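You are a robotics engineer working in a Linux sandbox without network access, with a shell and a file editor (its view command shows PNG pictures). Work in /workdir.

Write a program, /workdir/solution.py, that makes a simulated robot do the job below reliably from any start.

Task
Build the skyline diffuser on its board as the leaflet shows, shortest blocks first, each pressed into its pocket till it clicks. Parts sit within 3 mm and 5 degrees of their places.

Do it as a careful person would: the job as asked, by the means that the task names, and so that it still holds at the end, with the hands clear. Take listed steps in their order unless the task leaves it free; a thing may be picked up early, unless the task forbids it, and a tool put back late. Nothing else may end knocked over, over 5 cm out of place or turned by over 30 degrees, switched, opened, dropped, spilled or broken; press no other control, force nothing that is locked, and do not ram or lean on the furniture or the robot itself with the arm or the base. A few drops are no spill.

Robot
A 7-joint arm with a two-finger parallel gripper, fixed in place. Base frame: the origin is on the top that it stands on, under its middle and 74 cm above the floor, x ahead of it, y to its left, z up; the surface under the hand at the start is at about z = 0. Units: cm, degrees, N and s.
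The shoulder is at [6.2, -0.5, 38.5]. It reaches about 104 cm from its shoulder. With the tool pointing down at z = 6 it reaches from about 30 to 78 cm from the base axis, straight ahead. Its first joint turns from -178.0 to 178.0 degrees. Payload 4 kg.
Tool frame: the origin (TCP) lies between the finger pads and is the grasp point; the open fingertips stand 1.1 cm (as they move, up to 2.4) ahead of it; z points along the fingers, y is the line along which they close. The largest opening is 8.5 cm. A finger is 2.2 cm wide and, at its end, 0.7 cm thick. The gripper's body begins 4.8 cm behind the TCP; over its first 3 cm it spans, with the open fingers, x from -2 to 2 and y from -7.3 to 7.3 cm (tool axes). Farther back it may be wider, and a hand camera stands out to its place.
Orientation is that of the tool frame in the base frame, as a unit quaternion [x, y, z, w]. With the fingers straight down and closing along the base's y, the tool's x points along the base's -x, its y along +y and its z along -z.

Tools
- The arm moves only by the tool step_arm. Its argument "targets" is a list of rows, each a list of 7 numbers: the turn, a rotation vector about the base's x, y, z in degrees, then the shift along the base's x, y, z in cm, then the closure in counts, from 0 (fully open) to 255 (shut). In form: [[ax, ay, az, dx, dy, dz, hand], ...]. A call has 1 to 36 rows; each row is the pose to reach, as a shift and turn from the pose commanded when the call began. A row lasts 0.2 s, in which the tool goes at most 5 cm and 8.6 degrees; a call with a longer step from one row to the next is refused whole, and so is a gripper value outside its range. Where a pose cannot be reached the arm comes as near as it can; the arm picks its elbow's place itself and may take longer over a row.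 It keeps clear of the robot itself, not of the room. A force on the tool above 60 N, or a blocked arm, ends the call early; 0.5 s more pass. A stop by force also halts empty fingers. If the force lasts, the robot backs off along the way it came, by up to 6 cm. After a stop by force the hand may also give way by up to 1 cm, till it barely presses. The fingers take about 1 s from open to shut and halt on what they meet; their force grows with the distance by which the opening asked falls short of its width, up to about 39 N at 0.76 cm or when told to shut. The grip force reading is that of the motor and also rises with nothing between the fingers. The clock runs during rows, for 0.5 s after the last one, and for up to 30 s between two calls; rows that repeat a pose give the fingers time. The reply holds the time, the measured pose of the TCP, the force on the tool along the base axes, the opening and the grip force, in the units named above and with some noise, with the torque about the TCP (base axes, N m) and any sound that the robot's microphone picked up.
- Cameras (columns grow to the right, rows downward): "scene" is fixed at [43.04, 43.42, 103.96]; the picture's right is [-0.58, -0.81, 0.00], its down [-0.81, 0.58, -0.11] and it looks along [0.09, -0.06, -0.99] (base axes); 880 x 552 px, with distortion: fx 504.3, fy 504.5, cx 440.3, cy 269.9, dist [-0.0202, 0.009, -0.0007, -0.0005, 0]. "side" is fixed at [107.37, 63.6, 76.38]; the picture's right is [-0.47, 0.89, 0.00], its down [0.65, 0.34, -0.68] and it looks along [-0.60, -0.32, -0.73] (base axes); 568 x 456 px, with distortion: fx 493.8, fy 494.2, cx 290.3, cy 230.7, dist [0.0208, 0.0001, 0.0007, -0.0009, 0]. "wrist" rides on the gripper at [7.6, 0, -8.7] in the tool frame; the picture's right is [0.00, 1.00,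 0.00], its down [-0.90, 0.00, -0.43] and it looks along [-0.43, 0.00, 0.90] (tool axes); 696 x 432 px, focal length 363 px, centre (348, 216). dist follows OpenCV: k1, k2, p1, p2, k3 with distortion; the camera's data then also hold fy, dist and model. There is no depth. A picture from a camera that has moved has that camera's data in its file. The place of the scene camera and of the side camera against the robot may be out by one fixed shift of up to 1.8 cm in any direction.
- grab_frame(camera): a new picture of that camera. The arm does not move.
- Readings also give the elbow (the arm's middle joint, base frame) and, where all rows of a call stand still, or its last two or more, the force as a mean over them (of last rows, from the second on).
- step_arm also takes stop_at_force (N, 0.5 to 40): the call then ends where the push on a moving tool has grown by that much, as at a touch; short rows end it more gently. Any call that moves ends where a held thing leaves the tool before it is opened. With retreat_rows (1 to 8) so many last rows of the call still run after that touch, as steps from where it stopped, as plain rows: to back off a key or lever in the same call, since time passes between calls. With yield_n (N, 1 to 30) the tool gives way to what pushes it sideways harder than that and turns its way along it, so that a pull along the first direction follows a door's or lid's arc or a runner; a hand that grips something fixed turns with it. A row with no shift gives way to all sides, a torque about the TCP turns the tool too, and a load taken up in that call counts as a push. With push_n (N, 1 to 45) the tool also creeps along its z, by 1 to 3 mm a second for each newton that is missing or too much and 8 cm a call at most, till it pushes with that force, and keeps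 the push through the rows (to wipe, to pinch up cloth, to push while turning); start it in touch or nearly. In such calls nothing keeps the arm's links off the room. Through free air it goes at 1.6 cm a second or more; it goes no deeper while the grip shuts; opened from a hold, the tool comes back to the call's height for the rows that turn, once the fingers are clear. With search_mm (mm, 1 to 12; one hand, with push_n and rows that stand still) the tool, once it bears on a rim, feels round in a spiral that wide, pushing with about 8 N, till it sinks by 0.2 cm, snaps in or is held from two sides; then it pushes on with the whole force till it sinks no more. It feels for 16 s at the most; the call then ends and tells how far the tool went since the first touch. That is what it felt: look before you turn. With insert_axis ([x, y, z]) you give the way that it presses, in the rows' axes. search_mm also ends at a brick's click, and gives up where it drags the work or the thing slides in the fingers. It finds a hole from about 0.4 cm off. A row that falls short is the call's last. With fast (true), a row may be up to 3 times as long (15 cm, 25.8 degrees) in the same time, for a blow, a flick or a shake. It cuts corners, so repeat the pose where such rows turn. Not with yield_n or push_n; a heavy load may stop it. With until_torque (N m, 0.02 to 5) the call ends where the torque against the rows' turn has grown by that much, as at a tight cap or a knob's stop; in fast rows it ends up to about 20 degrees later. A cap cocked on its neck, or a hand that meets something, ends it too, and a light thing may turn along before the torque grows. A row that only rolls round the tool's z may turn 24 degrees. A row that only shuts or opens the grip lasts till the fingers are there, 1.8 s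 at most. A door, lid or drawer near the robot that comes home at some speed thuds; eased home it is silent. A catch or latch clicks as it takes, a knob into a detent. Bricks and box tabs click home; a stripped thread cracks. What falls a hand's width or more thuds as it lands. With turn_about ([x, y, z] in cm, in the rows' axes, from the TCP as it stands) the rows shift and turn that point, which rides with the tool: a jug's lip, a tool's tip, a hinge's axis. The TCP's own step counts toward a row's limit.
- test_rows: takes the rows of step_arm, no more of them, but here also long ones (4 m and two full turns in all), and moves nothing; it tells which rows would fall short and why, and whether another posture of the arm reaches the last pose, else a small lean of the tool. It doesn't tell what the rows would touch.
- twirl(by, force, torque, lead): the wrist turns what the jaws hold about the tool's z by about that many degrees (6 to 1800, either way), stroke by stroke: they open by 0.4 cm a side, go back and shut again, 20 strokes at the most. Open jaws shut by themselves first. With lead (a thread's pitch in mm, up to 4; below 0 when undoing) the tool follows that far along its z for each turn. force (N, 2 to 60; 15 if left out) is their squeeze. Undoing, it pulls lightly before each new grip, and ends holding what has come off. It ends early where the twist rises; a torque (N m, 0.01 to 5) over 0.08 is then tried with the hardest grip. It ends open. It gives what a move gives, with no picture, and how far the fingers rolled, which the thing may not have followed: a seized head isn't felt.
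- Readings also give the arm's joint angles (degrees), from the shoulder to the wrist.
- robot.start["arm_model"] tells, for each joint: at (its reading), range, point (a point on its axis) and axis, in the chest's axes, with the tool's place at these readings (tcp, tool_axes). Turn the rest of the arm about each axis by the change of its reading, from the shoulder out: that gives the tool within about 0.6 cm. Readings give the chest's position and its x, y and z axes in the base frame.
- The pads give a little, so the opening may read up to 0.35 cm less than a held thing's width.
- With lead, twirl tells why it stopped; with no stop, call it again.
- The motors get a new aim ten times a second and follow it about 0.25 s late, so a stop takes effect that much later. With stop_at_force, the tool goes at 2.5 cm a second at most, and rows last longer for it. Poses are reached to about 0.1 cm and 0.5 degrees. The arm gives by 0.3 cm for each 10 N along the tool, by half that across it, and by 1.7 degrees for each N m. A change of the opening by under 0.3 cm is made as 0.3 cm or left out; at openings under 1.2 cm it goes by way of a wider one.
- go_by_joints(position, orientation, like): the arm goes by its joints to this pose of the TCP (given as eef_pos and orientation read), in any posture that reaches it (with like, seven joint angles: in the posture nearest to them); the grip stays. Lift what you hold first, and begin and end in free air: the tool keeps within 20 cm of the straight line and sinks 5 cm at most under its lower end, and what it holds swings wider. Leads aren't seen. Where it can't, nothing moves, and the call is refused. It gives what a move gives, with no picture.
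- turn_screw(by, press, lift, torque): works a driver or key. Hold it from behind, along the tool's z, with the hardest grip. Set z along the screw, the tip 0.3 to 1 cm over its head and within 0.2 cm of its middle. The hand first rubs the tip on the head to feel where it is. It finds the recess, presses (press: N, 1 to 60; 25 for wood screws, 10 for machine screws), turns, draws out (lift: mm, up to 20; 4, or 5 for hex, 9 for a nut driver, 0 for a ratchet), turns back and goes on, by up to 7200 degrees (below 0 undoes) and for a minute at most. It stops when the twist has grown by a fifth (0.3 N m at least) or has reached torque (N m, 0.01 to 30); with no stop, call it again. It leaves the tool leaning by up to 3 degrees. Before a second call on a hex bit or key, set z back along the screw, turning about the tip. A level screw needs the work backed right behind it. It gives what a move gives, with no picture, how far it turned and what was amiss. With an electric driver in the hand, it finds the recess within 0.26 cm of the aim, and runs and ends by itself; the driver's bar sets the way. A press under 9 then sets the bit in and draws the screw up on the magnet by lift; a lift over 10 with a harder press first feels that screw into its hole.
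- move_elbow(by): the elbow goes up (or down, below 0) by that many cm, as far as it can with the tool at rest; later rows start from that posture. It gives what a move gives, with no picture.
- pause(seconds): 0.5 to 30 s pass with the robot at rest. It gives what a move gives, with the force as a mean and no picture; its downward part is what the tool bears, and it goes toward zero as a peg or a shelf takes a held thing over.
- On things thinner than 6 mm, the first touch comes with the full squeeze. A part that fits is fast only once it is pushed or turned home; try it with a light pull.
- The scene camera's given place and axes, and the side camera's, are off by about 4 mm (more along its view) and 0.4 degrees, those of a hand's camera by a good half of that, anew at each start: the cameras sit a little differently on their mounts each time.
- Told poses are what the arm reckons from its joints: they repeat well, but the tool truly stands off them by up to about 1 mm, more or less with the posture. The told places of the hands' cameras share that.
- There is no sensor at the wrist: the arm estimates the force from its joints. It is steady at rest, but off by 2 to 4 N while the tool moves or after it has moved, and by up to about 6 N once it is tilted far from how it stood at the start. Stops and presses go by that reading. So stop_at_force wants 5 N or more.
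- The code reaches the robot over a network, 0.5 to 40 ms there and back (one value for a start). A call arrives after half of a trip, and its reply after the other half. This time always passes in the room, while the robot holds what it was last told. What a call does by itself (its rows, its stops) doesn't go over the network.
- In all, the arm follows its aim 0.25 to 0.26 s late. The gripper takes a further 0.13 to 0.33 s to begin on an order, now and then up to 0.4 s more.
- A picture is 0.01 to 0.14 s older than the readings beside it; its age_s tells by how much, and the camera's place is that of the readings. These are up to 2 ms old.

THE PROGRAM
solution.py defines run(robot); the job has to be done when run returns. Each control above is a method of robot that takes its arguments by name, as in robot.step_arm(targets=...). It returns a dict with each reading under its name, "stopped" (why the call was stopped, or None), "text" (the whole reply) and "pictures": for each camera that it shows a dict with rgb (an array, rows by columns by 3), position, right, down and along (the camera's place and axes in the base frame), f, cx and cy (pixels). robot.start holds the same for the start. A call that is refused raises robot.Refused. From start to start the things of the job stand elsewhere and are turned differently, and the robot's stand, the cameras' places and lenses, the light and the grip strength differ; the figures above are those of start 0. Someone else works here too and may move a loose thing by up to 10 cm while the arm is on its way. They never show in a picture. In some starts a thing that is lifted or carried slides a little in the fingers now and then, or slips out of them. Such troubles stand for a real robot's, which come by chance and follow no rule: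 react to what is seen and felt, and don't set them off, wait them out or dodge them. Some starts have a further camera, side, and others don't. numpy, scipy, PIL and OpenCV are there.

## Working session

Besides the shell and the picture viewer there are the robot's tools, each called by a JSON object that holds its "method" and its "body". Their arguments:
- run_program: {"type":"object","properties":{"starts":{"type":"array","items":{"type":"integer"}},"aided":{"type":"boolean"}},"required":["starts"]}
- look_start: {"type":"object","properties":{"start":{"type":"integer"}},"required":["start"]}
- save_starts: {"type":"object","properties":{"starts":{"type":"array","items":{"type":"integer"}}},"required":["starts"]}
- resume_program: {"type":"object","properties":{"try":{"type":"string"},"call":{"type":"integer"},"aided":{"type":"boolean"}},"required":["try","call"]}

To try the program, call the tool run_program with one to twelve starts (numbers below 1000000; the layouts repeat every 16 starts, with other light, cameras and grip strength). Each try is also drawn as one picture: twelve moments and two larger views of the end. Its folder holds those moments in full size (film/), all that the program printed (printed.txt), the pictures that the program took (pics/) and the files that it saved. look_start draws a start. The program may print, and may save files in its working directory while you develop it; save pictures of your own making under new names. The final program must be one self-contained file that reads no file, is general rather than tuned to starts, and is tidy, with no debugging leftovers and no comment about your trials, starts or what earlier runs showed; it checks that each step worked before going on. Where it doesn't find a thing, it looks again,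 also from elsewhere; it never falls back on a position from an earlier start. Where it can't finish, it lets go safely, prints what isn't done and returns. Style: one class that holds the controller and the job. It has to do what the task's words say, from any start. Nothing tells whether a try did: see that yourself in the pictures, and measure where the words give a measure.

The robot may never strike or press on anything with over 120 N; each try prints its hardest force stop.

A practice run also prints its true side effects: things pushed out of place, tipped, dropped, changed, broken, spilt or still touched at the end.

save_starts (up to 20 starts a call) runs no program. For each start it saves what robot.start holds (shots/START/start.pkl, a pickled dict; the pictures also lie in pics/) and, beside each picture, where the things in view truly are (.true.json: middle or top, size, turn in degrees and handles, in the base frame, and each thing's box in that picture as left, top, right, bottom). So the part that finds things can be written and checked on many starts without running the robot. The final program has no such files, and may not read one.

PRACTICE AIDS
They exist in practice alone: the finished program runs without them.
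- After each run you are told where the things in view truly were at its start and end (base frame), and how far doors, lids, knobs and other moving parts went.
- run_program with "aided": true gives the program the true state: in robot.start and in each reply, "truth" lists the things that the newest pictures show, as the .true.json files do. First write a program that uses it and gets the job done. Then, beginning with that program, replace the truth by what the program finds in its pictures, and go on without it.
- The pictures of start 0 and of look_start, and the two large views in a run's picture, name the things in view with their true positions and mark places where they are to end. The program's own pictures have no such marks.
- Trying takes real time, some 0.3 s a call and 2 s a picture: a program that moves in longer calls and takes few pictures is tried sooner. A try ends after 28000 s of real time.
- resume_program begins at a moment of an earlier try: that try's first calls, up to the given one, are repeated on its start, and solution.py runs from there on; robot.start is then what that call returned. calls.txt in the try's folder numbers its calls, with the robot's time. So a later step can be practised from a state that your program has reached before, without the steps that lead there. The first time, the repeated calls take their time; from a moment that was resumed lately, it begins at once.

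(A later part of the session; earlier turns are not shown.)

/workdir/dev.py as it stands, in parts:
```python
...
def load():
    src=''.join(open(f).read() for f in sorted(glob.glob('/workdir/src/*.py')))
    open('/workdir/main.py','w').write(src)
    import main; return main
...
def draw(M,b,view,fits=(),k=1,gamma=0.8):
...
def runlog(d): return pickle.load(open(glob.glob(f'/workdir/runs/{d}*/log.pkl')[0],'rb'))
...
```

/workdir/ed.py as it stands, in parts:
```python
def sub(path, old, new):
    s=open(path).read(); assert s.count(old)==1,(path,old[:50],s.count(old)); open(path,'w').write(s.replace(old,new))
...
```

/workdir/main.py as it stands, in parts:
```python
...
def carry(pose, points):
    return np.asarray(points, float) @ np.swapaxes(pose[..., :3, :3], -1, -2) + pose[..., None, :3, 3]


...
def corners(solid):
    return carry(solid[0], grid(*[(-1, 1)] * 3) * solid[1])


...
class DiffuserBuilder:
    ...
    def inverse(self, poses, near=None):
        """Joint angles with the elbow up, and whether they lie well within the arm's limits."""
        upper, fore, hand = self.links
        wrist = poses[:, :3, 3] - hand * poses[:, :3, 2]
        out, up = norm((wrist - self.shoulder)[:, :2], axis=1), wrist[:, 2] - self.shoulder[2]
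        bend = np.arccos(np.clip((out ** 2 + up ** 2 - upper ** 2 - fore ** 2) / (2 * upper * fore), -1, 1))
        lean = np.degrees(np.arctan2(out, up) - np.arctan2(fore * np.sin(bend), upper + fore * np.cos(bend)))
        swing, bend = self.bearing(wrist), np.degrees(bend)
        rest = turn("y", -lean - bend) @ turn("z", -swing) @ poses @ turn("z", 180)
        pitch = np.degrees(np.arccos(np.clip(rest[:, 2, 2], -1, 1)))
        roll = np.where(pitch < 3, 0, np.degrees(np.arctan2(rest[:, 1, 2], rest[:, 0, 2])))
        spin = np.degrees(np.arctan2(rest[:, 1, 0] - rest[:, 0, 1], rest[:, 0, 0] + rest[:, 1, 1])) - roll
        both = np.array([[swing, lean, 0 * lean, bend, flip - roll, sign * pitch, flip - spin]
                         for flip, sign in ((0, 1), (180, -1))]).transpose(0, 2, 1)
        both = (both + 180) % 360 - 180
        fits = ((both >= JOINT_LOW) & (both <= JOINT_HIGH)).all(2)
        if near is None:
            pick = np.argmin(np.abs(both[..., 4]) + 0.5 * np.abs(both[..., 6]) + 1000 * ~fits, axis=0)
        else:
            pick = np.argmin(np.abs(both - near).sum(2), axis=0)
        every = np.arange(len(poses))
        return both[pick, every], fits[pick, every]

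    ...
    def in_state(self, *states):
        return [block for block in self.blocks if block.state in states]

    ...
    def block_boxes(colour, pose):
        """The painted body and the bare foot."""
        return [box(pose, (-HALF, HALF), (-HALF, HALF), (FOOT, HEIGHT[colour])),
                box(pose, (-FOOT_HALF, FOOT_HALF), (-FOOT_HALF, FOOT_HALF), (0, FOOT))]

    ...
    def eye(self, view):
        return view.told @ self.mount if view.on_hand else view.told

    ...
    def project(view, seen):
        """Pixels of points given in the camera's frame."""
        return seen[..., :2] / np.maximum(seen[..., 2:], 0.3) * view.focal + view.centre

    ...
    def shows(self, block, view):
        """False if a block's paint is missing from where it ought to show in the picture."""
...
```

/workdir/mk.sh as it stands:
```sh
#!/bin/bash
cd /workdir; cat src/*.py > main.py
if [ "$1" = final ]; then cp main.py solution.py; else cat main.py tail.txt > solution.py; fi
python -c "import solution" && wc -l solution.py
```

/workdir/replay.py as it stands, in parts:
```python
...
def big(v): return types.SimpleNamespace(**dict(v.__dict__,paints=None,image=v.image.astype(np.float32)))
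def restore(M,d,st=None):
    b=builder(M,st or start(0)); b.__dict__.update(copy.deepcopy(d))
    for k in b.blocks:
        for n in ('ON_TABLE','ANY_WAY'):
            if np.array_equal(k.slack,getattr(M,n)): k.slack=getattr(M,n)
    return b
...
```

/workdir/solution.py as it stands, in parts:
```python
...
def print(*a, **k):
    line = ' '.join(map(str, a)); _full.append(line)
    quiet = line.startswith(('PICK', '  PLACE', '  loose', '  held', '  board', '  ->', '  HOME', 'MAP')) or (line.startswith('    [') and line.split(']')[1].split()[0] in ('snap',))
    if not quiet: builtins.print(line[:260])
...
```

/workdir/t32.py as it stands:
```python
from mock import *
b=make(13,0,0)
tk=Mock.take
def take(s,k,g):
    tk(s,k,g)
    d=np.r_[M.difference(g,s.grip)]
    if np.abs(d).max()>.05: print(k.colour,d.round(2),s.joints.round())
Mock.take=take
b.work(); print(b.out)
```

```bash
cd /workdir && python - <<'E'
from ed import *
sub(R,'''        roll = np.where(pitch < 3, 0, np.degrees(np.arctan2(rest[:, 1, 2], rest[:, 0, 2])))
''','''        roll = np.where(pitch < 3, 0, np.degrees(np.arctan2(rest[:, 1, 2], rest[:, 0, 2])))
        pitch = np.where(pitch < 3, np.degrees(rest[:, 0, 2]), pitch)
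''')
E
python t32.py; ./mk.sh; cat t30.py; cat ed.py
```

```text
teal [ 0.41  0.   -0.03  0.   -0.76  0.  ] [-27.  42.   0. 127.   0.   4.  18.]
 y0/>0 y8>8 y0/>0 y23/>23 t8/>8 t0>0 t8>7 r0/>0 r0/>0 r15/>15 r15/>15 b0>0 b0/>0 b8/>8 b0>0
1608 solution.py
from dev import *
import os
from scipy.spatial.transform import Rotation as R
rows=[]
for d in sorted(glob.glob('runs/01[1245]_*')):
    run=os.path.basename(d); st,L=runlog(run)
    T=[t for n,k,r in L if n=='grab_frame' and not isinstance(r,str) for t in (r.get('truth') or [])]
    B=np.array([t['centre'] for t in T if 'board' in t['name']]); by=np.median([t['yaw'] for t in T if 'board' in t['name']])
    M_=__import__('main'); P=M_.shift(*np.median(B,0)[:2],0)@M_.turn('z',by)
    # refine with seated blocks
    S=np.array([t['centre'] for t in T if 'block' in t['name'] and abs(t['centre'][2]-3.3-t['size'][2]/2)<.08 and t['tilt']==0])
    C=M_.carry(P,[(x,y,0) for x,y in M_.POCKETS.values()])[:,:2]
    S=np.unique(S[:,:2],axis=0); j=np.argmin(np.linalg.norm(S[:,None]-C,axis=2),1); ok=np.linalg.norm(S-C[j],axis=1)<.4; S,j=S[ok],j[ok]
    a=C[j]-P[:2,3]; A=np.zeros((len(j),2,3)); A[:,0,0]=A[:,1,1]=1; A[:,0,2]=-a[:,1]; A[:,1,2]=a[:,0]
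    x=np.linalg.lstsq(A.reshape(-1,3),(S-C[j]).ravel(),rcond=None)[0]; a=C-P[:2,3]; C=C+x[:2]+x[2]*np.c_[-a[:,1],a[:,0]]
    last=None
    for i,(n,kw,r) in enumerate(L):
        if isinstance(r,str): continue
        if n=='grab_frame': look=(last,r['truth'],i); continue
        if n=='step_arm' and kw.get('stop_at_force')==7 and abs(r['finger_gap']-3.8)<.3 and i-look[2]<=3:
            h,tr,_=look; tcp=np.array(h['eef_pos'])
            k=min([t for t in tr if 'block' in t['name']],key=lambda t:np.linalg.norm(t['centre']-tcp+[0,0,t['size'][2]/2-1]))
            rot=R.from_quat(r['orientation'])*R.from_quat(h['orientation']).inv()
            c=np.array(r['eef_pos'])+rot.apply(k['centre']-tcp); m=np.argmin(np.linalg.norm(C-c[:2],axis=1))
            if np.linalg.norm(C[m]-c[:2])<1.5:
                ax=R.from_quat(r['orientation']).as_matrix(); y=ax[:2,1]/np.linalg.norm(ax[:2,1]); xx=np.array([-y[1],y[0]])
                e=c[:2]-C[m]; ce=np.array(r['eef_pos'][:2])-np.array(last['eef_pos'][:2])
                rows.append((run[-3:],i+1,k['size'][2],e@xx,e@y,c[2]-k['size'][2]/2-3.3,k['tilt'],(k['yaw']-by+45)%90-45,ce@xx,ce@y,np.degrees(np.arccos(-ax[2,2]))))
        last=r
pickle.dump(rows,open('ins.pkl','wb'))
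A=np.array([r[2:] for r in rows],float); print(len(A))
for h in (3.5,6,8.5,11):
    a=A[A[:,0]==h]; print(h,len(a),'ex',a[:,1].mean().round(2),a[:,1].std().round(2),'ey',a[:,2].mean().round(2),a[:,2].std().round(2),'tilt',a[:,4].mean().round(2),'drift',a[:,6:8].std(0),'heights',np.histogram(a[:,3],[-1,.3,.6,.8,1,1.3,20])[0])
e=np.abs(A[:,1:3]).max(1)
for lo,hi in ((0,.05),(.05,.1),(.1,.15),(.15,.2),(.2,.25),(.25,1)):
    a=A[(e>=lo)&(e<hi)]; print(lo,hi,len(a),np.histogram(a[:,3],[-1,.3,.6,.8,1,1.3,20])[0])
for run in sorted({r[0] for r in rows}):
    a=np.array([r[2:] for r in rows if r[0]==run],float); print(run,a[:,1:3].mean(0),a[:,1:3].std(0),(a[:,3]>.6).sum(),end=' | ')
def sub(path, old, new):
    s=open(path).read(); assert s.count(old)==1,(path,old[:50],s.count(old)); open(path,'w').write(s.replace(old,new))
def between(path, a, b, new):
    s=open(path).read(); i=s.index(a); j=s.index(b,i) if b else len(s); open(path,'w').write(s[:i]+new+s[j:])
H,R,S,V,P,J=['/workdir/src/'+f for f in '1_head.py 2_robot.py 3_see.py 4_survey.py 5_plan.py 6_job.py'.split()]
```

{"method": "run_program", "body": {"starts": [400,407,413,406,410,405], "aided": true}}

```text
start 400: the program ran to its end; ended at 1030 s after 629 calls; force stops 0; side effects: none; picture: runs/015_start400/film.png
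truly, at the start (base frame, cm): diffuser board middle [55.2, 21.6, 2.2], turned -174.0 degrees; yellow block middle [50.4, 42.1, 1.8], turned 108.0 degrees; yellow block middle [80.7, 38.2, 1.8], turned 165.0 degrees; yellow block middle [43.3, 40.9, 1.8], turned -149.0 degrees; yellow block middle [71.1, 13.5, 1.8], turned -154.0 degrees; teal block middle [70.4, 32.5, 1.9], turned 73.0 degrees; teal block middle [26.2, 26.9, 1.9], turned 110.0 degrees; teal block middle [41.3, 10.8, 3.0], turned 177.0 degrees; red block middle [60.7, 42.2, 4.3], turned -139.0 degrees; red block middle [78.0, 21.3, 4.3], turned -162.0 degrees; red block middle [39.5, 31.8, 4.3], turned -172.0 degrees; red block middle [73.9, 2.0, 4.3], turned 167.0 degrees; black block middle [32.6, 39.6, 5.5], turned 167.0 degrees; black block middle [77.0, 29.0, 5.5], turned -166.0 degrees; black block middle [37.6, 23.4, 5.5], turned -173.0 degrees; black block middle [33.4, 12.7, 5.5], turned 175.0 degrees
truly, at the end (base frame, cm): diffuser board middle [55.2, 21.6, 2.2], turned -174.0 degrees; yellow block middle [57.0, 23.0, 5.1], turned 96.0 degrees; yellow block middle [60.6, 27.4, 5.1], turned 6.0 degrees; yellow block middle [57.9, 15.1, 5.1], turned -84.0 degrees; yellow block middle [49.1, 22.2, 5.1], turned -174.0 degrees; teal block middle [61.4, 19.5, 6.3], turned -174.0 degrees; teal block middle [52.7, 26.6, 6.3], turned -84.0 degrees; teal block middle [49.9, 14.3, 6.3], turned -174.0 degrees; red block middle [61.8, 15.5, 7.6], turned -84.0 degrees; red block middle [56.6, 27.0, 7.6], turned -174.0 degrees; red block middle [53.1, 22.6, 7.6], turned 6.0 degrees; red block middle [49.5, 18.2, 7.6], turned -174.0 degrees; black block middle [53.9, 14.7, 8.8], turned -174.0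 degrees; black block middle [61.0, 23.4, 8.8], turned -174.0 degrees; black block middle [48.7, 26.2, 8.8], turned -174.0 degrees; black block middle [57.4, 19.1, 8.8], turned 6.0 degrees
BOARD [55.26 21.54] [ 0.03  0.27 -0.42  0.24 -0.01 -0.06] 1.0 6 t 42.4
STOCK 15 views 7 cpu 8 [('t', [25.2, 29.7, 1.9], -0.0), ('t', [71.4, 35.3, 1.9], -0.0)] t 52.9
The diffuser is built.
END t 1030.5 calls 629 seated 15

start 407: the program ran to its end; ended at 1289 s after 736 calls; force stops 0; side effects: none; picture: runs/015_start407/film.png
truly, at the start (base frame, cm): diffuser board middle [32.3, -39.9, 2.2], turned 135.0 degrees; yellow block middle [32.8, -16.1, 1.8], turned 148.0 degrees; yellow block middle [60.1, -46.1, 1.8], turned 161.0 degrees; yellow block middle [24.6, -13.9, 1.8], turned 110.0 degrees; yellow block middle [33.8, -58.9, 1.8], turned 146.0 degrees; teal block middle [44.7, -47.8, 3.0], turned 111.0 degrees; teal block middle [10.5, -23.0, 1.9], turned 37.0 degrees; teal block middle [14.0, -38.1, 1.9], turned -39.0 degrees; red block middle [50.0, -42.8, 1.9], turned -67.0 degrees; red block middle [39.5, -53.2, 4.3], turned 138.0 degrees; red block middle [41.1, -25.2, 4.3], turned 107.0 degrees; red block middle [42.6, -63.1, 4.3], turned 125.0 degrees; black block middle [27.9, -20.7, 5.5], turned 142.0 degrees; black block middle [52.4, -55.8, 5.5], turned 141.0 degrees; black block middle [21.0, -31.9, 1.9], turned 20.0 degrees; black block middle [6.4, -30.4, 5.5], turned 110.0 degrees
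truly, at the end (base frame, cm): diffuser board middle [32.3, -39.9, 2.2], turned 135.0 degrees; yellow block middle [28.9, -46.1, 5.1], turned 135.0 degrees; yellow block middle [28.9, -34.8, 5.1], turned 135.0 degrees; yellow block middle [40.2, -40.4, 5.1], turned -135.0 degrees; yellow block middle [34.5, -40.4, 5.1], turned 135.0 degrees; teal block middle [34.5, -34.8, 6.3], turned -45.0 degrees; teal block middle [34.5, -46.1, 6.3], turned -45.0 degrees; teal block middle [23.2, -40.4, 6.3], turned -45.0 degrees; red block middle [31.7, -48.9, 7.6], turned 135.0 degrees; red block middle [26.1, -37.6, 7.6], turned 135.0 degrees; red block middle [31.7, -37.6, 7.6], turned 45.0 degrees; red block middle [37.4, -37.6, 7.6], turned 135.0 degrees; black block middle [26.0, -43.2, 8.8], turned -135.0 degrees; black block middle [31.7, -31.9, 8.8], turned 135.0 degrees; black block middle [37.4, -43.3, 8.8], turned -45.0 degrees; black block middle [31.7, -43.3, 8.8], turned 135.0 degrees
BOARD [ 32.38 -39.93] [-0.17 -0.03 -0.3   0.2   0.02 -0.04] 1.0 6 t 41.6
STOCK 15 views 6 cpu 8 [('b', [26.3, -30.0, 1.9], 0.0), ('r', [51.7, -46.8, 1.9], -0.0), ('t', [13.1, -21.2, 1.9], 0.0), ('t', [16.5, -40.1, 1.9], 0.0)] t 41.6
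Looking again: there is no free way for the arm.
INSPECT red [ 40.06 -52.69  13.57] 0 283
INSPECT black [ 29.57 -20.76   3.39] 0 292
STOCK 15 views 9 cpu 5 [('b', [26.3, -30.0, 1.9], -0.0), ('r', [51.8, -46.8, 1.9], -0.0), ('t', [13.1, -21.2, 1.9], -0.0)] t 540.3
The diffuser is built.
END t 1288.8 calls 736 seated 15

start 413: the program ran to its end; ended at 862 s after 541 calls; force stops 0; side effects: none; picture: runs/015_start413/film.png
truly, at the start (base frame, cm): diffuser board middle [61.3, -8.3, 2.2], turned -169.0 degrees; yellow block middle [55.0, 9.0, 1.8], turned -114.0 degrees; yellow block middle [86.4, 9.5, 1.8], turned 147.0 degrees; yellow block middle [35.4, 2.2, 1.8], turned 153.0 degrees; yellow block middle [76.0, -18.5, 1.8], turned -179.0 degrees; teal block middle [76.3, 2.0, 3.0], turned 166.0 degrees; teal block middle [38.5, -8.8, 3.0], turned -142.0 degrees; teal block middle [40.7, -15.9, 3.0], turned 172.0 degrees; red block middle [65.0, 9.5, 4.3], turned -160.0 degrees; red block middle [83.3, 0.2, 4.3], turned -171.0 degrees; red block middle [44.1, 2.9, 4.3], turned -175.0 degrees; red block middle [82.8, -17.4, 4.3], turned -170.0 degrees; black block middle [38.0, 9.1, 5.5], turned 169.0 degrees; black block middle [78.1, -8.6, 5.5], turned -176.0 degrees; black block middle [44.7, -7.9, 5.5], turned -176.0 degrees; black block middle [34.7, -15.2, 5.5], turned -172.0 degrees
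truly, at the end (base frame, cm): diffuser board middle [61.3, -8.3, 2.2], turned -169.0 degrees; yellow block middle [55.2, -8.3, 5.1], turned -79.0 degrees; yellow block middle [63.0, -6.7, 5.1], turned 101.0 degrees; yellow block middle [66.2, -2.0, 5.1], turned 11.0 degrees; yellow block middle [64.6, -14.6, 5.1], turned -79.0 degrees; teal block middle [58.3, -3.6, 6.3], turned 101.0 degrees; teal block middle [67.7, -9.9, 6.3], turned -79.0 degrees; teal block middle [56.7, -16.1, 6.3], turned -169.0 degrees; red block middle [55.9, -12.2, 7.6], turned -169.0 degrees; red block middle [62.2, -2.8, 7.6], turned -169.0 degrees; red block middle [59.1, -7.5, 7.6], turned 101.0 degrees; red block middle [68.5, -13.8, 7.6], turned -78.0 degrees; black block middle [60.6, -15.4, 8.8], turned -79.0 degrees; black block middle [63.8, -10.7, 8.8], turned -79.0 degrees; black block middle [54.4, -4.4, 8.8], turned -169.0 degrees; black block middle [66.9, -6.0, 8.8], turned 101.0 degrees
BOARD [61.37 -8.35] [-0.13  0.09 -0.35 -0.28 -0.06  0.03] 0.99 6 t 43.8
STOCK 15 views 6 cpu 7 [] t 43.8
Looking again: the teal block or a neighbour is not where it was.
INSPECT red [83.46  0.09  6.46] 0 218
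STOCK 15 views 7 cpu 6 [] t 376.6
The diffuser is built.
END t 862.4 calls 541 seated 15

start 406: the program ran to its end; ended at 931 s after 570 calls; force stops 0; side effects: none; picture: runs/015_start406/film.png
truly, at the start (base frame, cm): diffuser board middle [55.9, -6.0, 2.2], turned -177.0 degrees; yellow block middle [48.7, 9.2, 1.8], turned -74.0 degrees; yellow block middle [75.3, 7.1, 1.8], turned 171.0 degrees; yellow block middle [29.8, 1.1, 1.8], turned 172.0 degrees; yellow block middle [71.7, -14.9, 1.8], turned -175.0 degrees; teal block middle [73.0, -0.1, 3.0], turned 155.0 degrees; teal block middle [29.4, -10.2, 1.9], turned 126.0 degrees; teal block middle [40.2, -19.3, 3.0], turned 154.0 degrees; red block middle [62.0, 11.8, 4.3], turned 173.0 degrees; red block middle [72.9, -7.9, 4.3], turned -177.0 degrees; red block middle [40.6, 0.2, 4.3], turned -177.0 degrees; red block middle [82.5, -13.3, 4.3], turned -172.0 degrees; black block middle [29.5, 9.2, 5.5], turned 175.0 degrees; black block middle [79.1, -1.8, 5.5], turned 175.0 degrees; black block middle [41.8, -8.4, 5.5], turned 173.0 degrees; black block middle [30.9, -19.2, 5.5], turned 153.0 degrees
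truly, at the end (base frame, cm): diffuser board middle [55.9, -6.0, 2.2], turned -177.0 degrees; yellow block middle [49.9, -5.2, 5.1], turned -87.0 degrees; yellow block middle [61.6, -0.5, 5.1], turned -177.0 degrees; yellow block middle [57.8, -4.7, 5.1], turned -87.0 degrees; yellow block middle [58.3, -12.7, 5.1], turned 3.0 degrees; teal block middle [50.3, -13.2, 6.3], turned -177.0 degrees; teal block middle [62.1, -8.5, 6.3], turned 4.0 degrees; teal block middle [53.6, -1.0, 6.3], turned 94.0 degrees; red block middle [53.9, -5.0, 7.6], turned 94.0 degrees; red block middle [50.1, -9.2, 7.6], turned -176.0 degrees; red block middle [62.3, -12.5, 7.6], turned 3.0 degrees; red block middle [57.6, -0.7, 7.6], turned -177.0 degrees; black block middle [61.8, -4.5, 8.8], turned 93.0 degrees; black block middle [54.3, -12.9, 8.8], turned -87.0 degrees; black block middle [49.6, -1.2, 8.8], turned -177.0 degrees; black block middle [58.1, -8.7, 8.8], turned -87.0 degrees
BOARD [55.81 -6.06] [-0.03  0.26 -0.11 -0.23  0.08 -0.01] 1.0 6 t 42.9
STOCK 15 views 6 cpu 6 [('t', [27.5, -7.8, 1.9], -0.0)] t 42.9
The diffuser is built.
END t 931.4 calls 570 seated 15

start 410: the program ran to its end; ended at 813 s after 522 calls; force stops 0; side effects: none; picture: runs/015_start410/film.png
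truly, at the start (base frame, cm): diffuser board middle [54.5, -1.3, 2.2], turned 180.0 degrees; yellow block middle [44.6, 12.8, 1.8], turned -178.0 degrees; yellow block middle [73.4, 3.8, 1.8], turned 157.0 degrees; yellow block middle [31.3, 8.2, 1.8], turned -164.0 degrees; yellow block middle [70.8, -14.2, 1.8], turned 144.0 degrees; teal block middle [72.3, 11.7, 3.0], turned -167.0 degrees; teal block middle [33.2, -4.1, 3.0], turned -161.0 degrees; teal block middle [39.7, -12.4, 3.0], turned 169.0 degrees; red block middle [68.8, 18.4, 4.3], turned -173.0 degrees; red block middle [83.3, -0.9, 4.3], turned 180.0 degrees; red block middle [39.3, 5.1, 4.3], turned -171.0 degrees; red block middle [73.0, -4.1, 4.3], turned -148.0 degrees; black block middle [35.2, 16.8, 5.5], turned 161.0 degrees; black block middle [80.2, 5.6, 5.5], turned -179.0 degrees; black block middle [41.0, -2.0, 5.5], turned -179.0 degrees; black block middle [32.4, -12.6, 5.5], turned 156.0 degrees
truly, at the end (base frame, cm): diffuser board middle [54.5, -1.3, 2.2], turned 180.0 degrees; yellow block middle [56.5, -8.1, 5.1], turned 180.0 degrees; yellow block middle [56.5, -0.1, 5.1], turned 90.0 degrees; yellow block middle [60.5, 3.9, 5.1], turned 90.0 degrees; yellow block middle [48.5, 0.0, 5.1], turned 180.0 degrees; teal block middle [48.5, -8.0, 6.3], turned -90.0 degrees; teal block middle [60.5, -4.1, 6.3], turned -90.0 degrees; teal block middle [52.5, 3.9, 6.3], turned 90.0 degrees; red block middle [48.5, -4.0, 7.6], turned -180.0 degrees; red block middle [56.5, 3.9, 7.6], turned 180.0 degrees; red block middle [52.5, -0.1, 7.6], turned 0.0 degrees; red block middle [60.5, -8.1, 7.6], turned -90.0 degrees; black block middle [48.5, 4.0, 8.8], turned 89.0 degrees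; black block middle [56.5, -4.1, 8.8], turned -90.0 degrees; black block middle [52.5, -8.1, 8.8], turned -90.0 degrees; black block middle [60.5, -0.1, 8.8], turned 90.0 degrees
BOARD [54.7  -1.11] [-0.12  0.06 -0.1  -0.11  0.37 -0.41] 1.0 6 t 43.0
STOCK 15 views 6 cpu 7 [] t 43.0
The diffuser is built.
END t 813.3 calls 522 seated 15

start 405: the program ran to its end; ended at 1045 s after 619 calls; force stops 0; side effects: none; picture: runs/015_start405/film.png
truly, at the start (base frame, cm): diffuser board middle [29.0, -48.1, 2.2], turned 138.0 degrees; yellow block middle [33.8, -27.6, 1.8], turned -34.0 degrees; yellow block middle [59.2, -50.3, 1.8], turned -43.0 degrees; yellow block middle [23.9, -33.2, 1.8], turned 132.0 degrees; yellow block middle [34.8, -63.5, 1.8], turned -135.0 degrees; teal block middle [44.5, -55.5, 1.9], turned 138.0 degrees; teal block middle [12.1, -23.5, 1.9], turned -147.0 degrees; teal block middle [11.7, -45.3, 3.0], turned 122.0 degrees; red block middle [47.8, -43.4, 4.3], turned 128.0 degrees; red block middle [50.4, -60.9, 4.3], turned 138.0 degrees; red block middle [38.5, -34.1, 4.3], turned 146.0 degrees; red block middle [39.8, -73.7, 4.3], turned 167.0 degrees; black block middle [26.4, -23.4, 5.5], turned 142.0 degrees; black block middle [41.4, -61.0, 5.5], turned 160.0 degrees; black block middle [18.5, -37.7, 5.5], turned 140.0 degrees; black block middle [8.1, -36.0, 5.5], turned 102.0 degrees
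truly, at the end (base frame, cm): diffuser board middle [29.0, -48.0, 2.2], turned 138.0 degrees; yellow block middle [36.9, -48.2, 5.1], turned -132.0 degrees; yellow block middle [25.3, -43.1, 5.1], turned -42.0 degrees; yellow block middle [25.9, -54.4, 5.1], turned -42.0 degrees; yellow block middle [31.3, -48.5, 5.1], turned -132.0 degrees; teal block middle [20.0, -49.1, 6.3], turned 48.0 degrees; teal block middle [31.6, -54.1, 6.3], turned 48.0 degrees; teal block middle [30.9, -42.8, 6.3], turned 48.0 degrees; red block middle [28.3, -45.8, 7.6], turned 48.0 degrees; red block middle [33.9, -45.5, 7.6], turned 138.0 degrees; red block middle [22.6, -46.1, 7.6], turned 138.0 degrees; red block middle [28.9, -57.1, 7.6], turned -132.0 degrees; black block middle [34.2, -51.2, 8.8], turned 48.0 degrees; black block middle [28.6, -51.5, 8.8], turned -132.0 degrees; black block middle [22.9, -51.8, 8.8], turned -132.0 degrees; black block middle [28.0, -40.2, 8.8], turned 138.0 degrees
BOARD [ 28.87 -47.95] [-0.09  0.05  0.2  -0.02  0.11 -0.33] 1.0 6 t 40.3
STOCK 15 views 6 cpu 7 [('t', [42.2, -53.3, 1.9], 0.0), ('t', [9.4, -24.9, 1.9], -0.0)] t 40.3
The diffuser is built.
END t 1044.6 calls 619 seated 15
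```

```bash
cd /workdir; cp -r src src_v4; sed -i 's/01\[1245\]_/015_/' t30.py && python t30.py; echo; grep -n -B12 -A12 "no free way" runs/015_start407/full.txt | cut -c1-200; grep -n -B5 -A3 "not where" runs/015_start413/full.txt | cut -c1-200; cat calls.py dev.py replay.py
```

```text
13
3.5 3 ex -0.01 0.01 ey -0.02 0.04 tilt 0.0 drift [0.02 0.02] heights [3 0 0 0 0 0]
6 2 ex 0.04 0.03 ey -0.05 0.02 tilt 0.0 drift [0. 0.] heights [2 0 0 0 0 0]
8.5 4 ex 0.02 0.02 ey -0.0 0.04 tilt 0.5 drift [0.04 0.02] heights [1 0 3 0 0 0]
11 4 ex 0.04 0.03 ey 0.02 0.02 tilt 0.5 drift [0.04 0.04] heights [4 0 0 0 0 0]
0 0.05 9 [8 0 1 0 0 0]
0.05 0.1 4 [2 0 2 0 0 0]
0.1 0.15 0 [0 0 0 0 0 0]
0.15 0.2 0 [0 0 0 0 0 0]
0.2 0.25 0 [0 0 0 0 0 0]
0.25 1 0 [0 0 0 0 0 0]
405 [ 0.01 -0.01] [0.03 0.03] 1 | 406 [0.02 0.  ] [0.01 0.02] 1 | 407 [ 0.03 -0.02] [0.02 0.05] 1 | 410 [-0.   -0.05] [0. 0.] 0 | 413 [0.09 0.05] [0. 0.] 0 | 
61-  -> set z 3.48
62-    [218]  snap F=[0.0, 1.0, 30.1]  z=11.71
63-  HOME (3, 2)
64-PICK ('teal', array([ 16.49, -40.09]), 'tilt', 8, 'lean', 98) cpu 0.8 [220] t 384.2
65-  loose 1.00/93 err [ 0.15 -0.12 -0.01] tilt 90.0/90
66-  loose 1.00/186 err [ 0.16 -0.15 -0.03] tilt 90.0/90
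67-  PLACE (array([ -2.61, -37.23,   1.9 ]), np.float64(6.123233995736766e-17)) cpu 0.6
68-  held 0.95/53 moved [ 0.04  0.05 -0.09  0.  ] err [ 0.2  -0.09  0.09] tilt 90.1/90
69-PICK ('teal', array([ -2.61, -37.23]), 'tilt', 60, 'lean', 30) cpu 0.7 [242] t 420.2
70-  loose 0.87/91 err [ 0.04 -0.11 -0.01] tilt 90.0/90
71-  loose 0.87/183 err [ 0.02 -0.09 -0.04] tilt 90.0/90
72-  PLACE (array([  9.75, -37.01,   0.  ]), np.float64(1.0)) cpu 0.6
73:Looking again: there is no free way for the arm.
74-INSPECT red [ 40.06 -52.69  13.57] 0 283
75-INSPECT black [ 29.57 -20.76   3.39] 0 292
76-STOCK 15 views 9 cpu 5 [('b', [26.3, -30.0, 1.9], -0.0), ('r', [51.8, -46.8, 1.9], -0.0), ('t', [13.1, -21.2, 1.9], -0.0)] t 540.3
77-  PLACE (array([  9.78, -37.02,   0.  ]), np.float64(1.0)) cpu 0.5
78-  held 0.97/83 moved [ 0.04  0.13 -0.13  0.  ] err [ 0.06 -0.08  0.05] tilt 0.4/0
79-PICK ('teal', array([  9.78, -37.02]), 'tilt', 0, 'lean', 0) cpu 0.1 [299] t 558.6
80-  loose 0.98/87 err [ 0.07 -0.08 -0.02] tilt 0.0/0
81-  loose 0.98/176 err [ 0.03 -0.06 -0.05] tilt 0.0/0
82-  PLACE (0, 3) cpu 0.0
83-  held 0.98/83 moved [-0.02  0.08 -0.07  0.  ] err [-0.05 -0.06 -0.02] tilt 0.1/0
84-  board 0.88/386 moved [-0.01 -0.    0.2 ]
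85-  held 0.96/84 moved [-0.02 -0.02 -0.02  0.  ] err [-0.05 -0.02  0.05] tilt 0.1/0
56-  -> set z 3.43
57-    [189]  snap F=[-5.6, -0.3, 27.6]  z=11.72
58-  HOME (3, 2)
59-PICK ('teal', array([38.56, -8.86]), 'tilt', 0, 'lean', 0) cpu 0.1 [191] t 318.0
60-  loose 0.95/82 err [-0.01 -0.07 -0.01] tilt 0.0/0
61:Looking again: the teal block or a neighbour is not where it was.
62-INSPECT red [83.46  0.09  6.46] 0 218
63-STOCK 15 views 7 cpu 6 [] t 376.6
64-PICK ('teal', array([ 40.74, -15.92]), 'tilt', 8, 'lean', 8) cpu 0.1 [218] t 376.6
from dev import *
from scipy.spatial.transform import Rotation as R
st,L=runlog(sys.argv[1]); last=st
for i,(n,kw,r) in enumerate(L):
    if any(a<=i+1<=b for a,b in eval(sys.argv[2])):
        if isinstance(r,str): print(i+1,n,'REFUSED',np.round(kw.get('like',0)))
        elif n=='grab_frame': print(i+1,n)
        else:
            t=kw.get('targets'); o={k:v for k,v in kw.items() if k not in('targets','position','orientation','like')}
            print(i+1,n[:4],len(t) if t else '',np.round(t[-1],2)[3:] if t else '',o or '','->',r['eef_pos'],'d',np.subtract(r['eef_pos'],last['eef_pos']),(R.from_quat(r['orientation'])*R.from_quat(last['orientation']).inv()).as_rotvec(degrees=True).round(1),'F',r['contact_force'],r['ft_torque'],r['finger_gap'],(r['stopped'] or '')[:40],r.get('heard',''),np.round(r['joint angles']) if len(sys.argv)>3 else '')
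    if n!='grab_frame' and not isinstance(r,str): last=r
import pickle, json, glob, sys, time, types, importlib.util, numpy as np, cv2
np.set_printoptions(suppress=True,precision=2,linewidth=170)
def load():
    src=''.join(open(f).read() for f in sorted(glob.glob('/workdir/src/*.py')))
    open('/workdir/main.py','w').write(src)
    import main; return main
def truth0(s): return json.load(open(f'/workdir/shots/{s%16}/pics/000_scene.true.json'))['things']
def start(s): return pickle.load(open(f'/workdir/shots/{s}/start.pkl','rb'))
def builder(M,st): return M.DiffuserBuilder(types.SimpleNamespace(start=st,Refused=KeyError))
def logviews(b,path):
    V=[]
    for d in pickle.load(open(path,'rb')):
        if d['cam']=='wrist': b.reading=d['move']; V.append(b.make_view(d['pic'],True))
    return V
def yaw(T): return np.degrees(np.arctan2(T[1,0],T[0,0]))
def compare(M,b,T):
    out=[]
    for k in b.blocks:
        c=M.carry(k.pose,[(0,0,M.HEIGHT[k.colour]/2)])[0]
        t=min([t for t in T if k.colour in t['name']],key=lambda t:np.linalg.norm(c-t['centre']))
        e=np.linalg.norm(c-t['centre']); tilt=np.degrees(np.arccos(np.clip(k.pose[2,2],-1,1)))
        dy=(yaw(k.pose)-t['yaw']+45)%90-45 if tilt<45 else (np.degrees(np.arctan2(k.pose[1,2],k.pose[0,2]))-t['yaw']+45)%90-45
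        out.append((k.colour,e,dy,tilt-t['tilt']))
    return out
def draw(M,b,view,fits=(),k=1,gamma=0.8):
    im=cv2.resize((255*(np.clip(view.image,0,255)[:,:,::-1]/255)**gamma).astype(np.uint8),None,fx=k,fy=k,interpolation=cv2.INTER_CUBIC)
    for f in fits:
        for m in getattr(f,'matches',[]):
            if m.view is view:
                px=b.project(view,M.carry(np.linalg.inv(b.eye(view))@f.pose,m.points))
                for p,t,w in zip(px,m.target,m.weight):
                    cv2.circle(im,tuple(int(v) for v in (p+.5)*k),1,(0,255,0) if w>.5 else (255,0,255),-1)
                    if w>.5 and np.linalg.norm(p-t)>1.3: cv2.line(im,tuple(int(v) for v in (p+.5)*k),tuple(int(v) for v in (t+.5)*k),(0,0,255))
    return im
def tile(ims,n,path='/workdir/v/a.png'):
    ims=list(ims)
    while len(ims)%n: ims.append(np.zeros_like(ims[0]))
    cv2.imwrite(path,np.vstack([np.hstack(ims[i:i+n]) for i in range(0,len(ims),n)]))
def prepared(M,s):
    b=builder(M,start(s)); V=logviews(b,f'/workdir/runs/006_start{s}/log.pkl')
    b.board=M.Record(pose=b.spot_board(V[:3]).pose)
    b.set_board(b.fit_board(V[:3],calibrate=True).pose)
    b.set_board(b.fit_board(V,reaches=(0.8,0.5,0.3,0.2,0.15),calibrate=True).pose); b.measure_wood(V)
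    return b,V
def rectify(M,b,v,P,xs,ys,res=0.1):
    X=np.arange(*xs,res); Y=np.arange(ys[1],ys[0],-res)
    g=M.grid(Y,X,[0])[:,[1,0,2]]
    px=b.project(v,M.carry(np.linalg.inv(b.eye(v))@P,g)).reshape(len(Y),len(X),2)
    return np.ascontiguousarray(np.clip(M.sample(np.array(v.image),px)[:,:,::-1]*1.2,0,255).astype(np.uint8))
def true_poses(M,t):
    col=t['name'].split()[0]; h=M.HEIGHT[col]; c=t['centre']
    if t['tilt']<45: return col,[M.shift(c[0],c[1],c[2]-h/2 if c[2]-h/2>0.2 else 0)@M.turn('z',t['yaw'])]
    return col,[M.shift(c[0],c[1],1.9)@M.turn('z',t['yaw']+k*90)@M.turn('y',90)@M.shift(0,0,-h/2) for k in range(4)]
def tl(T): return round(np.degrees(np.arccos(np.clip(-T[2,2],-1,1))))
def plan_through(M,b):
    out=''
    for _ in range(30):
        col=b.colour_in_turn()
        if not col: break
        t=time.time(); B=[k for k in b.in_state('loose') if k.colour==col]
        ch=b.choose_pick(B) or b.choose_pick([o for k in B for o in b.blocks_in_way(k)])
        if not ch: return out+f' STUCK {col} {[(k.pose[:2,3].round(),k.pose[:3,2].round(1)) for k in B]}'
        k,g=ch; out+=f' {k.colour[0]}{tl(k.pose@g)}'; b.held,b.grip,k.state=k,g,'held'
        pose,cell=b.choose_place(); b.held=None
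        if cell: k.state='seated'; k.cell=cell; k.pose=b.seat(cell); out+=f'>{tl(g)}'
        else: k.state='loose'; k.pose=pose; k.moves+=1; out+=f'>T{"u" if pose[2,2]>.5 else "l"}{tl(pose@g)}'
        if time.time()-t>2: out+=f'({time.time()-t:.0f}s)'
    return out
def runlog(d): return pickle.load(open(glob.glob(f'/workdir/runs/{d}*/log.pkl')[0],'rb'))
def runviews(b,run,lo=0,hi=1e9):
    """call index (1-based in log) -> view"""
    st,L=runlog(run); d=glob.glob(f'/workdir/runs/{run}*')[0]; files=sorted(glob.glob(d+'/pics/*.png'),key=lambda f:int(f.split('/')[-1].split('_')[0])); files=[f for f in files if not f.split('/')[-1].startswith('000')]
    out={}; last=st; k=0; keep=b.reading
    for i,(n,kw,r) in enumerate(L):
        if isinstance(r,str): continue
        if n=='grab_frame':
            f=files[k]; k+=1
            if lo<=i+1<=hi:
                cam=kw['camera']; p=dict(r['pictures'][cam]); p['rgb']=cv2.imread(f)[:,:,::-1]; b.reading=last
                out[i+1]=b.make_view(p,cam=='wrist'); out[i+1].reading=last; out[i+1].truth=r.get('truth')
        else: last=r
    b.reading=keep
    return out
def runprep(M,run):
    st,L=runlog(run); b=builder(M,st); V=list(runviews(b,run,0,40).values())[:6]
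    b.board=M.Record(pose=b.spot_board(V[:3]).pose)
    b.set_board(b.fit_board(V[:3],calibrate=True).pose)
    b.set_board(b.fit_board(V,reaches=(0.8,0.5,0.3,0.2,0.15),calibrate=True).pose); b.measure_wood(V)
    return b,V
"""Replays a logged run with its own solution.py; hooks can snapshot the state."""
from dev import *
import copy, io, contextlib
class Done(BaseException): pass
class Ref(Exception): pass
class Robot:
    Refused=Ref
    def __init__(s,run,upto=1e9):
        s.d=glob.glob(f'/workdir/runs/{run}*')[0]; s.start,s.L=runlog(run); s.i=0; s.k=0; s.upto=min(upto,len(s.L)); s.truth=s.start.get('truth')
        s.files=[f for f in sorted(glob.glob(s.d+'/pics/*.png'),key=lambda f:int(f.split('/')[-1].split('_')[0])) if not f.split('/')[-1].startswith('000')]
    def __getattr__(s,name):
        if name.startswith('__'): raise AttributeError(name)
        def call(**kw):
            if s.i>=s.upto: raise Done()
            n,k,r=s.L[s.i]; s.i+=1
            assert n==name,(s.i,n,name)
            if isinstance(r,str): raise Ref(r)
            if n=='grab_frame':
                r=dict(r); cam=kw['camera']; r['pictures']={cam:dict(r['pictures'][cam],rgb=cv2.imread(s.files[s.k])[:,:,::-1])}; s.k+=1; s.truth=r.get('truth')
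            return r
        return call
def module(run):
    src=open(glob.glob(f'/workdir/runs/{run}*')[0]+'/solution.py').read().split('# ================================================================ development')[0]
    m=types.ModuleType('old'); exec(src,m.__dict__); return m
def state(b):
    d={k:v for k,v in b.__dict__.items() if k not in('robot','doubtful')}
    d=copy.deepcopy(d); d['reading']={k:v for k,v in d['reading'].items() if k!='pictures'}; return d
def small(v): return types.SimpleNamespace(**dict(v.__dict__,paints=None,image=v.image.astype(np.float16)))
def big(v): return types.SimpleNamespace(**dict(v.__dict__,paints=None,image=v.image.astype(np.float32)))
def restore(M,d,st=None):
    b=builder(M,st or start(0)); b.__dict__.update(copy.deepcopy(d))
    for k in b.blocks:
        for n in ('ON_TABLE','ANY_WAY'):
            if np.array_equal(k.slack,getattr(M,n)): k.slack=getattr(M,n)
    return b
def snapshots(run,name,upto=1e9):
    """State and arguments at every call of a method."""
    m=module(run); r=Robot(run,upto); out=[]; f=getattr(m.DiffuserBuilder,name)
    def g(s,*a):
        aa=[small(x) if hasattr(x,'image') else [small(y) for y in x] if isinstance(x,list) and x and hasattr(x[0],'image') else copy.deepcopy(x) for x in a]
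        out.append((run,r.i,state(s),aa,r.truth)); return f(s,*a)
    setattr(m.DiffuserBuilder,name,g)
    try:
        with contextlib.redirect_stdout(io.StringIO()): m.DiffuserBuilder(r).build()
    except Done: pass
    return out
if __name__=='__main__':
    run,name=sys.argv[1:3]; S=snapshots(run,name,int(sys.argv[3]) if len(sys.argv)>3 else 1e9); print(run,len(S))
    import os; os.makedirs('snap',exist_ok=True); pickle.dump(S,open(f'snap/{run}_{name}.pkl','wb'))
```

```bash
cd /workdir && sed -i 's/i-look\[2\]<=3/i-look[2]<=4/' t30.py && python t30.py; echo; python calls.py 015_start407 '[(243,262)]' q | cut -c1-220; python replay.py 015_start413 check_loose 200; python replay.py 015_start407 plan_way 270
```

```text
90
3.5 24 ex 0.02 0.04 ey -0.01 0.04 tilt 0.12 drift [0.04 0.04] heights [16  0  5  3  0  0]
6 18 ex 0.05 0.05 ey -0.03 0.04 tilt 0.11 drift [0.04 0.04] heights [9 0 5 4 0 0]
8.5 24 ex 0.03 0.05 ey 0.0 0.04 tilt 0.38 drift [0.04 0.05] heights [12  0  9  3  0  0]
11 24 ex 0.05 0.05 ey 0.02 0.07 tilt 0.54 drift [0.04 0.05] heights [15  0  6  3  0  0]
0 0.05 44 [33  0  8  3  0  0]
0.05 0.1 34 [18  0 12  4  0  0]
0.1 0.15 9 [1 0 5 3 0 0]
0.15 0.2 3 [0 0 0 3 0 0]
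0.2 0.25 0 [0 0 0 0 0 0]
0.25 1 0 [0 0 0 0 0 0]
400 [ 0.05 -0.01] [0.04 0.03] 5 | 405 [ 0.02 -0.01] [0.05 0.04] 6 | 406 [ 0.02 -0.01] [0.04 0.04] 4 | 407 [ 0.06 -0.02] [0.05 0.04] 8 | 410 [0.03 0.03] [0.04 0.07] 6 | 413 [0.05 0.02] [0.06 0.05] 9 | 
243 step 3 [ 0.  0.  0. 93.]  -> [-5.08, -33.16, 7.52] d [ 0.    0.   -0.02] [0. 0. 0.] F [0.6, -1.5, -2.1] [0.37, 0.08, 0.05] 5.41   [ -99.   44.    7.  120.    2.   21. -138.]
244 step 6 [ 0.    0.   10.16 93.  ]  -> [-5.07, -33.16, 17.71] d [ 0.01  0.   10.19] [0. 0. 0.] F [0.5, -0.7, -2.1] [0.17, 0.27, -0.04] 5.41   [ -99.   30.    7.  118.    3.   38. -138.]
245 go_b    -> [-5.19, -32.97, 17.7] d [-0.12  0.19 -0.01] [ 0.4  0.6 39.7] F [1.0, -0.4, -0.1] [0.13, 0.18, -0.07] 5.41   [ -99.   28.    3.  123.   13.   31. -110.]
246 go_b    -> [-5.21, -32.88, 17.7] d [-0.02  0.09  0.  ] [ 2.6  1.6 38.7] F [0.2, -1.2, 0.2] [0.1, 0.17, -0.06] 5.41   [-96.  26.   5. 127.  18.  25. -77.]
247 go_b    -> [-5.26, -32.7, 17.58] d [-0.05  0.18 -0.12] [-15.3   4.4  66.3] F [-1.3, -1.3, 0.5] [0.05, -0.17, 0.04] 5.41   [-119.   25.    3.  145.   56.  -17.  -31.]
248 go_b    -> [-5.34, -32.54, 17.46] d [-0.08  0.16 -0.12] [-36.5  -4.8  32.4] F [0.3, -1.8, -1.9] [-0.23, 0.17, 0.22] 5.41   [-159.   54.    1.  140.   92.  -59.   16.]
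249 step 2 [ 0.01  0.02  0.01 93.  ]  -> [-5.33, -32.54, 17.44] d [ 0.01  0.   -0.02] [ 0.  -0.1  0.1] F [0.2, -1.9, -1.9] [-0.22, 0.17, 0.23] 5.41   [-159.   54.    1.  140.   92.  -59.   16.]
250 grab_frame
251 step 22 [ -0.16  -0.06 -10.17  93.  ] {'stop_at_force': 9.0} -> [-5.44, -32.57, 7.32] d [ -0.11  -0.03 -10.12] [-0.1  0.6  0.5] F [-0.3, -0.8, 1.4] [0.13, 0.24, 0.36] 5.41   [-158.   72.    1.  133.   84.  -60.   30.
252 grab_frame
253 step 2 [-0.08 -0.02 -0.08 93.  ]  -> [-5.52, -32.6, 7.2] d [-0.08 -0.03 -0.12] [ 0.1 -0.5  0.1] F [-0.2, -1.1, 1.0] [0.11, 0.19, 0.34] 5.41   [-158.   72.    1.  132.   85.  -60.   28.]
254 step 11 [ 0.    0.01 -4.69 93.  ] {'stop_at_force': 9.0} -> [-5.54, -32.57, 2.51] d [-0.02  0.03 -4.69] [ 0.  -0.1 -0.1] F [0.0, 1.2, 0.4] [-0.01, 0.2, 0.16] 5.41   [-158.   80.    1.  128.   84.  -61.   32.]
255 step 2 [ 0.02 -0.02 -0.   93.  ]  -> [-5.54, -32.57, 2.51] d [0. 0. 0.] [-0.2  0.6  0. ] F [-0.2, 1.2, 0.2] [-0.05, 0.14, 0.14] 5.41   [-158.   80.    1.  128.   83.  -61.   32.]
256 step 2 [ 0.02 -0.02 -0.   93.  ]  -> [-5.54, -32.57, 2.51] d [0. 0. 0.] [0. 0. 0.] F [-0.1, 1.2, 0.3] [-0.04, 0.14, 0.14] 5.41   [-158.   80.    1.  128.   83.  -61.   32.]
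257 step 3 [  0.   0.   0. 255.]  -> [-5.56, -32.61, 2.59] d [-0.02 -0.04  0.08] [ 0.2 -0.5  0.2] F [-0.4, 1.3, -0.4] [-0.2, 0.0, 0.16] 3.81   [-158.   80.    1.  128.   84.  -60.   31.]
258 step 3 [  0.   0.   3. 255.]  -> [-5.46, -32.63, 5.51] d [ 0.1  -0.02  2.92] [-0.2 -0.  -0.1] F [-1.1, -1.4, -1.1] [-0.07, -0.05, 0.34] 3.81   [-158.   75.    1.  131.   84.  -60.   30.]
259 step 10 [  0.     0.    21.62 255.  ]  -> [-5.51, -32.58, 27.18] d [-0.05  0.05 21.67] [-0.   0.1  0.1] F [0.0, -0.2, -1.5] [-0.19, 0.06, 0.22] 3.81   [-159.   33.    1.  140.  104.  -62.   -8.]
260 step 4 [  0.   0.   6. 255.]  -> [-5.5, -32.6, 33.18] d [ 0.01 -0.02  6.  ] [0. 0. 0.] F [0.7, -0.1, -0.7] [-0.03, 0.0, 0.27] 3.81   [-158.   21.    2.  137.  111.  -67.  -24.]
261 go_b    -> [9.93, -45.41, 39.92] d [ 15.43 -12.81   6.74] [-12.2  -6.7  11.2] F [0.0, -0.5, -1.1] [-0.28, 0.07, 0.39] 3.81   [-122.   22.    3.  135.   83.  -71.  -22.]
262 go_b    -> [31.19, -47.67, 46.83] d [21.26 -2.26  6.91] [ -7.3 -11.6  11.3] F [-0.7, 0.3, -0.4] [-0.12, 0.29, 0.26] 3.81   [-88.  23.   2. 134.  56. -74. -20.]
015_start413 12
015_start407 39
```

```bash
cd /workdir && cat > t33.py <<'E'
from replay import *
M=load()
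S=pickle.load(open('snap/015_start413_check_loose.pkl','rb'))
run,i,st,a,tr=S[-1]; print(i)
b=restore(M,st,runlog(run)[0]); V=[big(v) for v in a[1]]
k=min(b.blocks,key=lambda o:np.linalg.norm(o.pose-a[0].pose))
for o in b.in_state('loose'):
    if np.linalg.norm(o.pose[:2,3]-k.pose[:2,3])<20: print(o.colour,o.pose[:3,3],b.shows(o,V[-1]))
print([(t['name'],t['centre']) for t in tr if 'block' in t['name']])
im=draw(M,b,V[-1],k=2)
for o in b.in_state('loose'):
    px=b.project(V[-1],M.carry(np.linalg.inv(b.eye(V[-1])),M.corners(b.block_boxes(o.colour,o.pose)[0])))
    for p in px: cv2.circle(im,tuple(int(np.clip(v,-5000,5000)) for v in (p+.5)*2),3,(0,255,0),-1)
cv2.imwrite('v/a.png',im)
E
python t33.py
```

```text
198
black [44.68 -7.92 -0.01] True
black [ 34.7 -15.2  -0. ] True
black [38.09  9.04 -0.01] True
red [44.13  2.87 -0.  ] True
teal [ 40.73 -15.94   0.  ] True
teal [38.49 -8.87 -0.01] False
[('yellow block', [55.2, -8.3, 5.1]), ('yellow block', [63.0, -6.7, 5.1]), ('yellow block', [66.2, -2.0, 5.1]), ('yellow block', [64.6, -14.6, 5.1]), ('teal block', [58.3, -3.6, 6.3]), ('teal block', [37.1, -2.0, 3.0]), ('teal block', [40.7, -15.9, 3.0]), ('red block', [65.0, 9.5, 4.3]), ('red block', [83.3, 0.2, 4.3]), ('red block', [44.1, 2.9, 4.3]), ('red block', [82.8, -17.4, 4.3]), ('black block', [38.0, 9.1, 5.5]), ('black block', [78.1, -8.6, 5.5]), ('black block', [44.7, -7.9, 5.5]), ('black block', [34.7, -15.2, 5.5])]
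```

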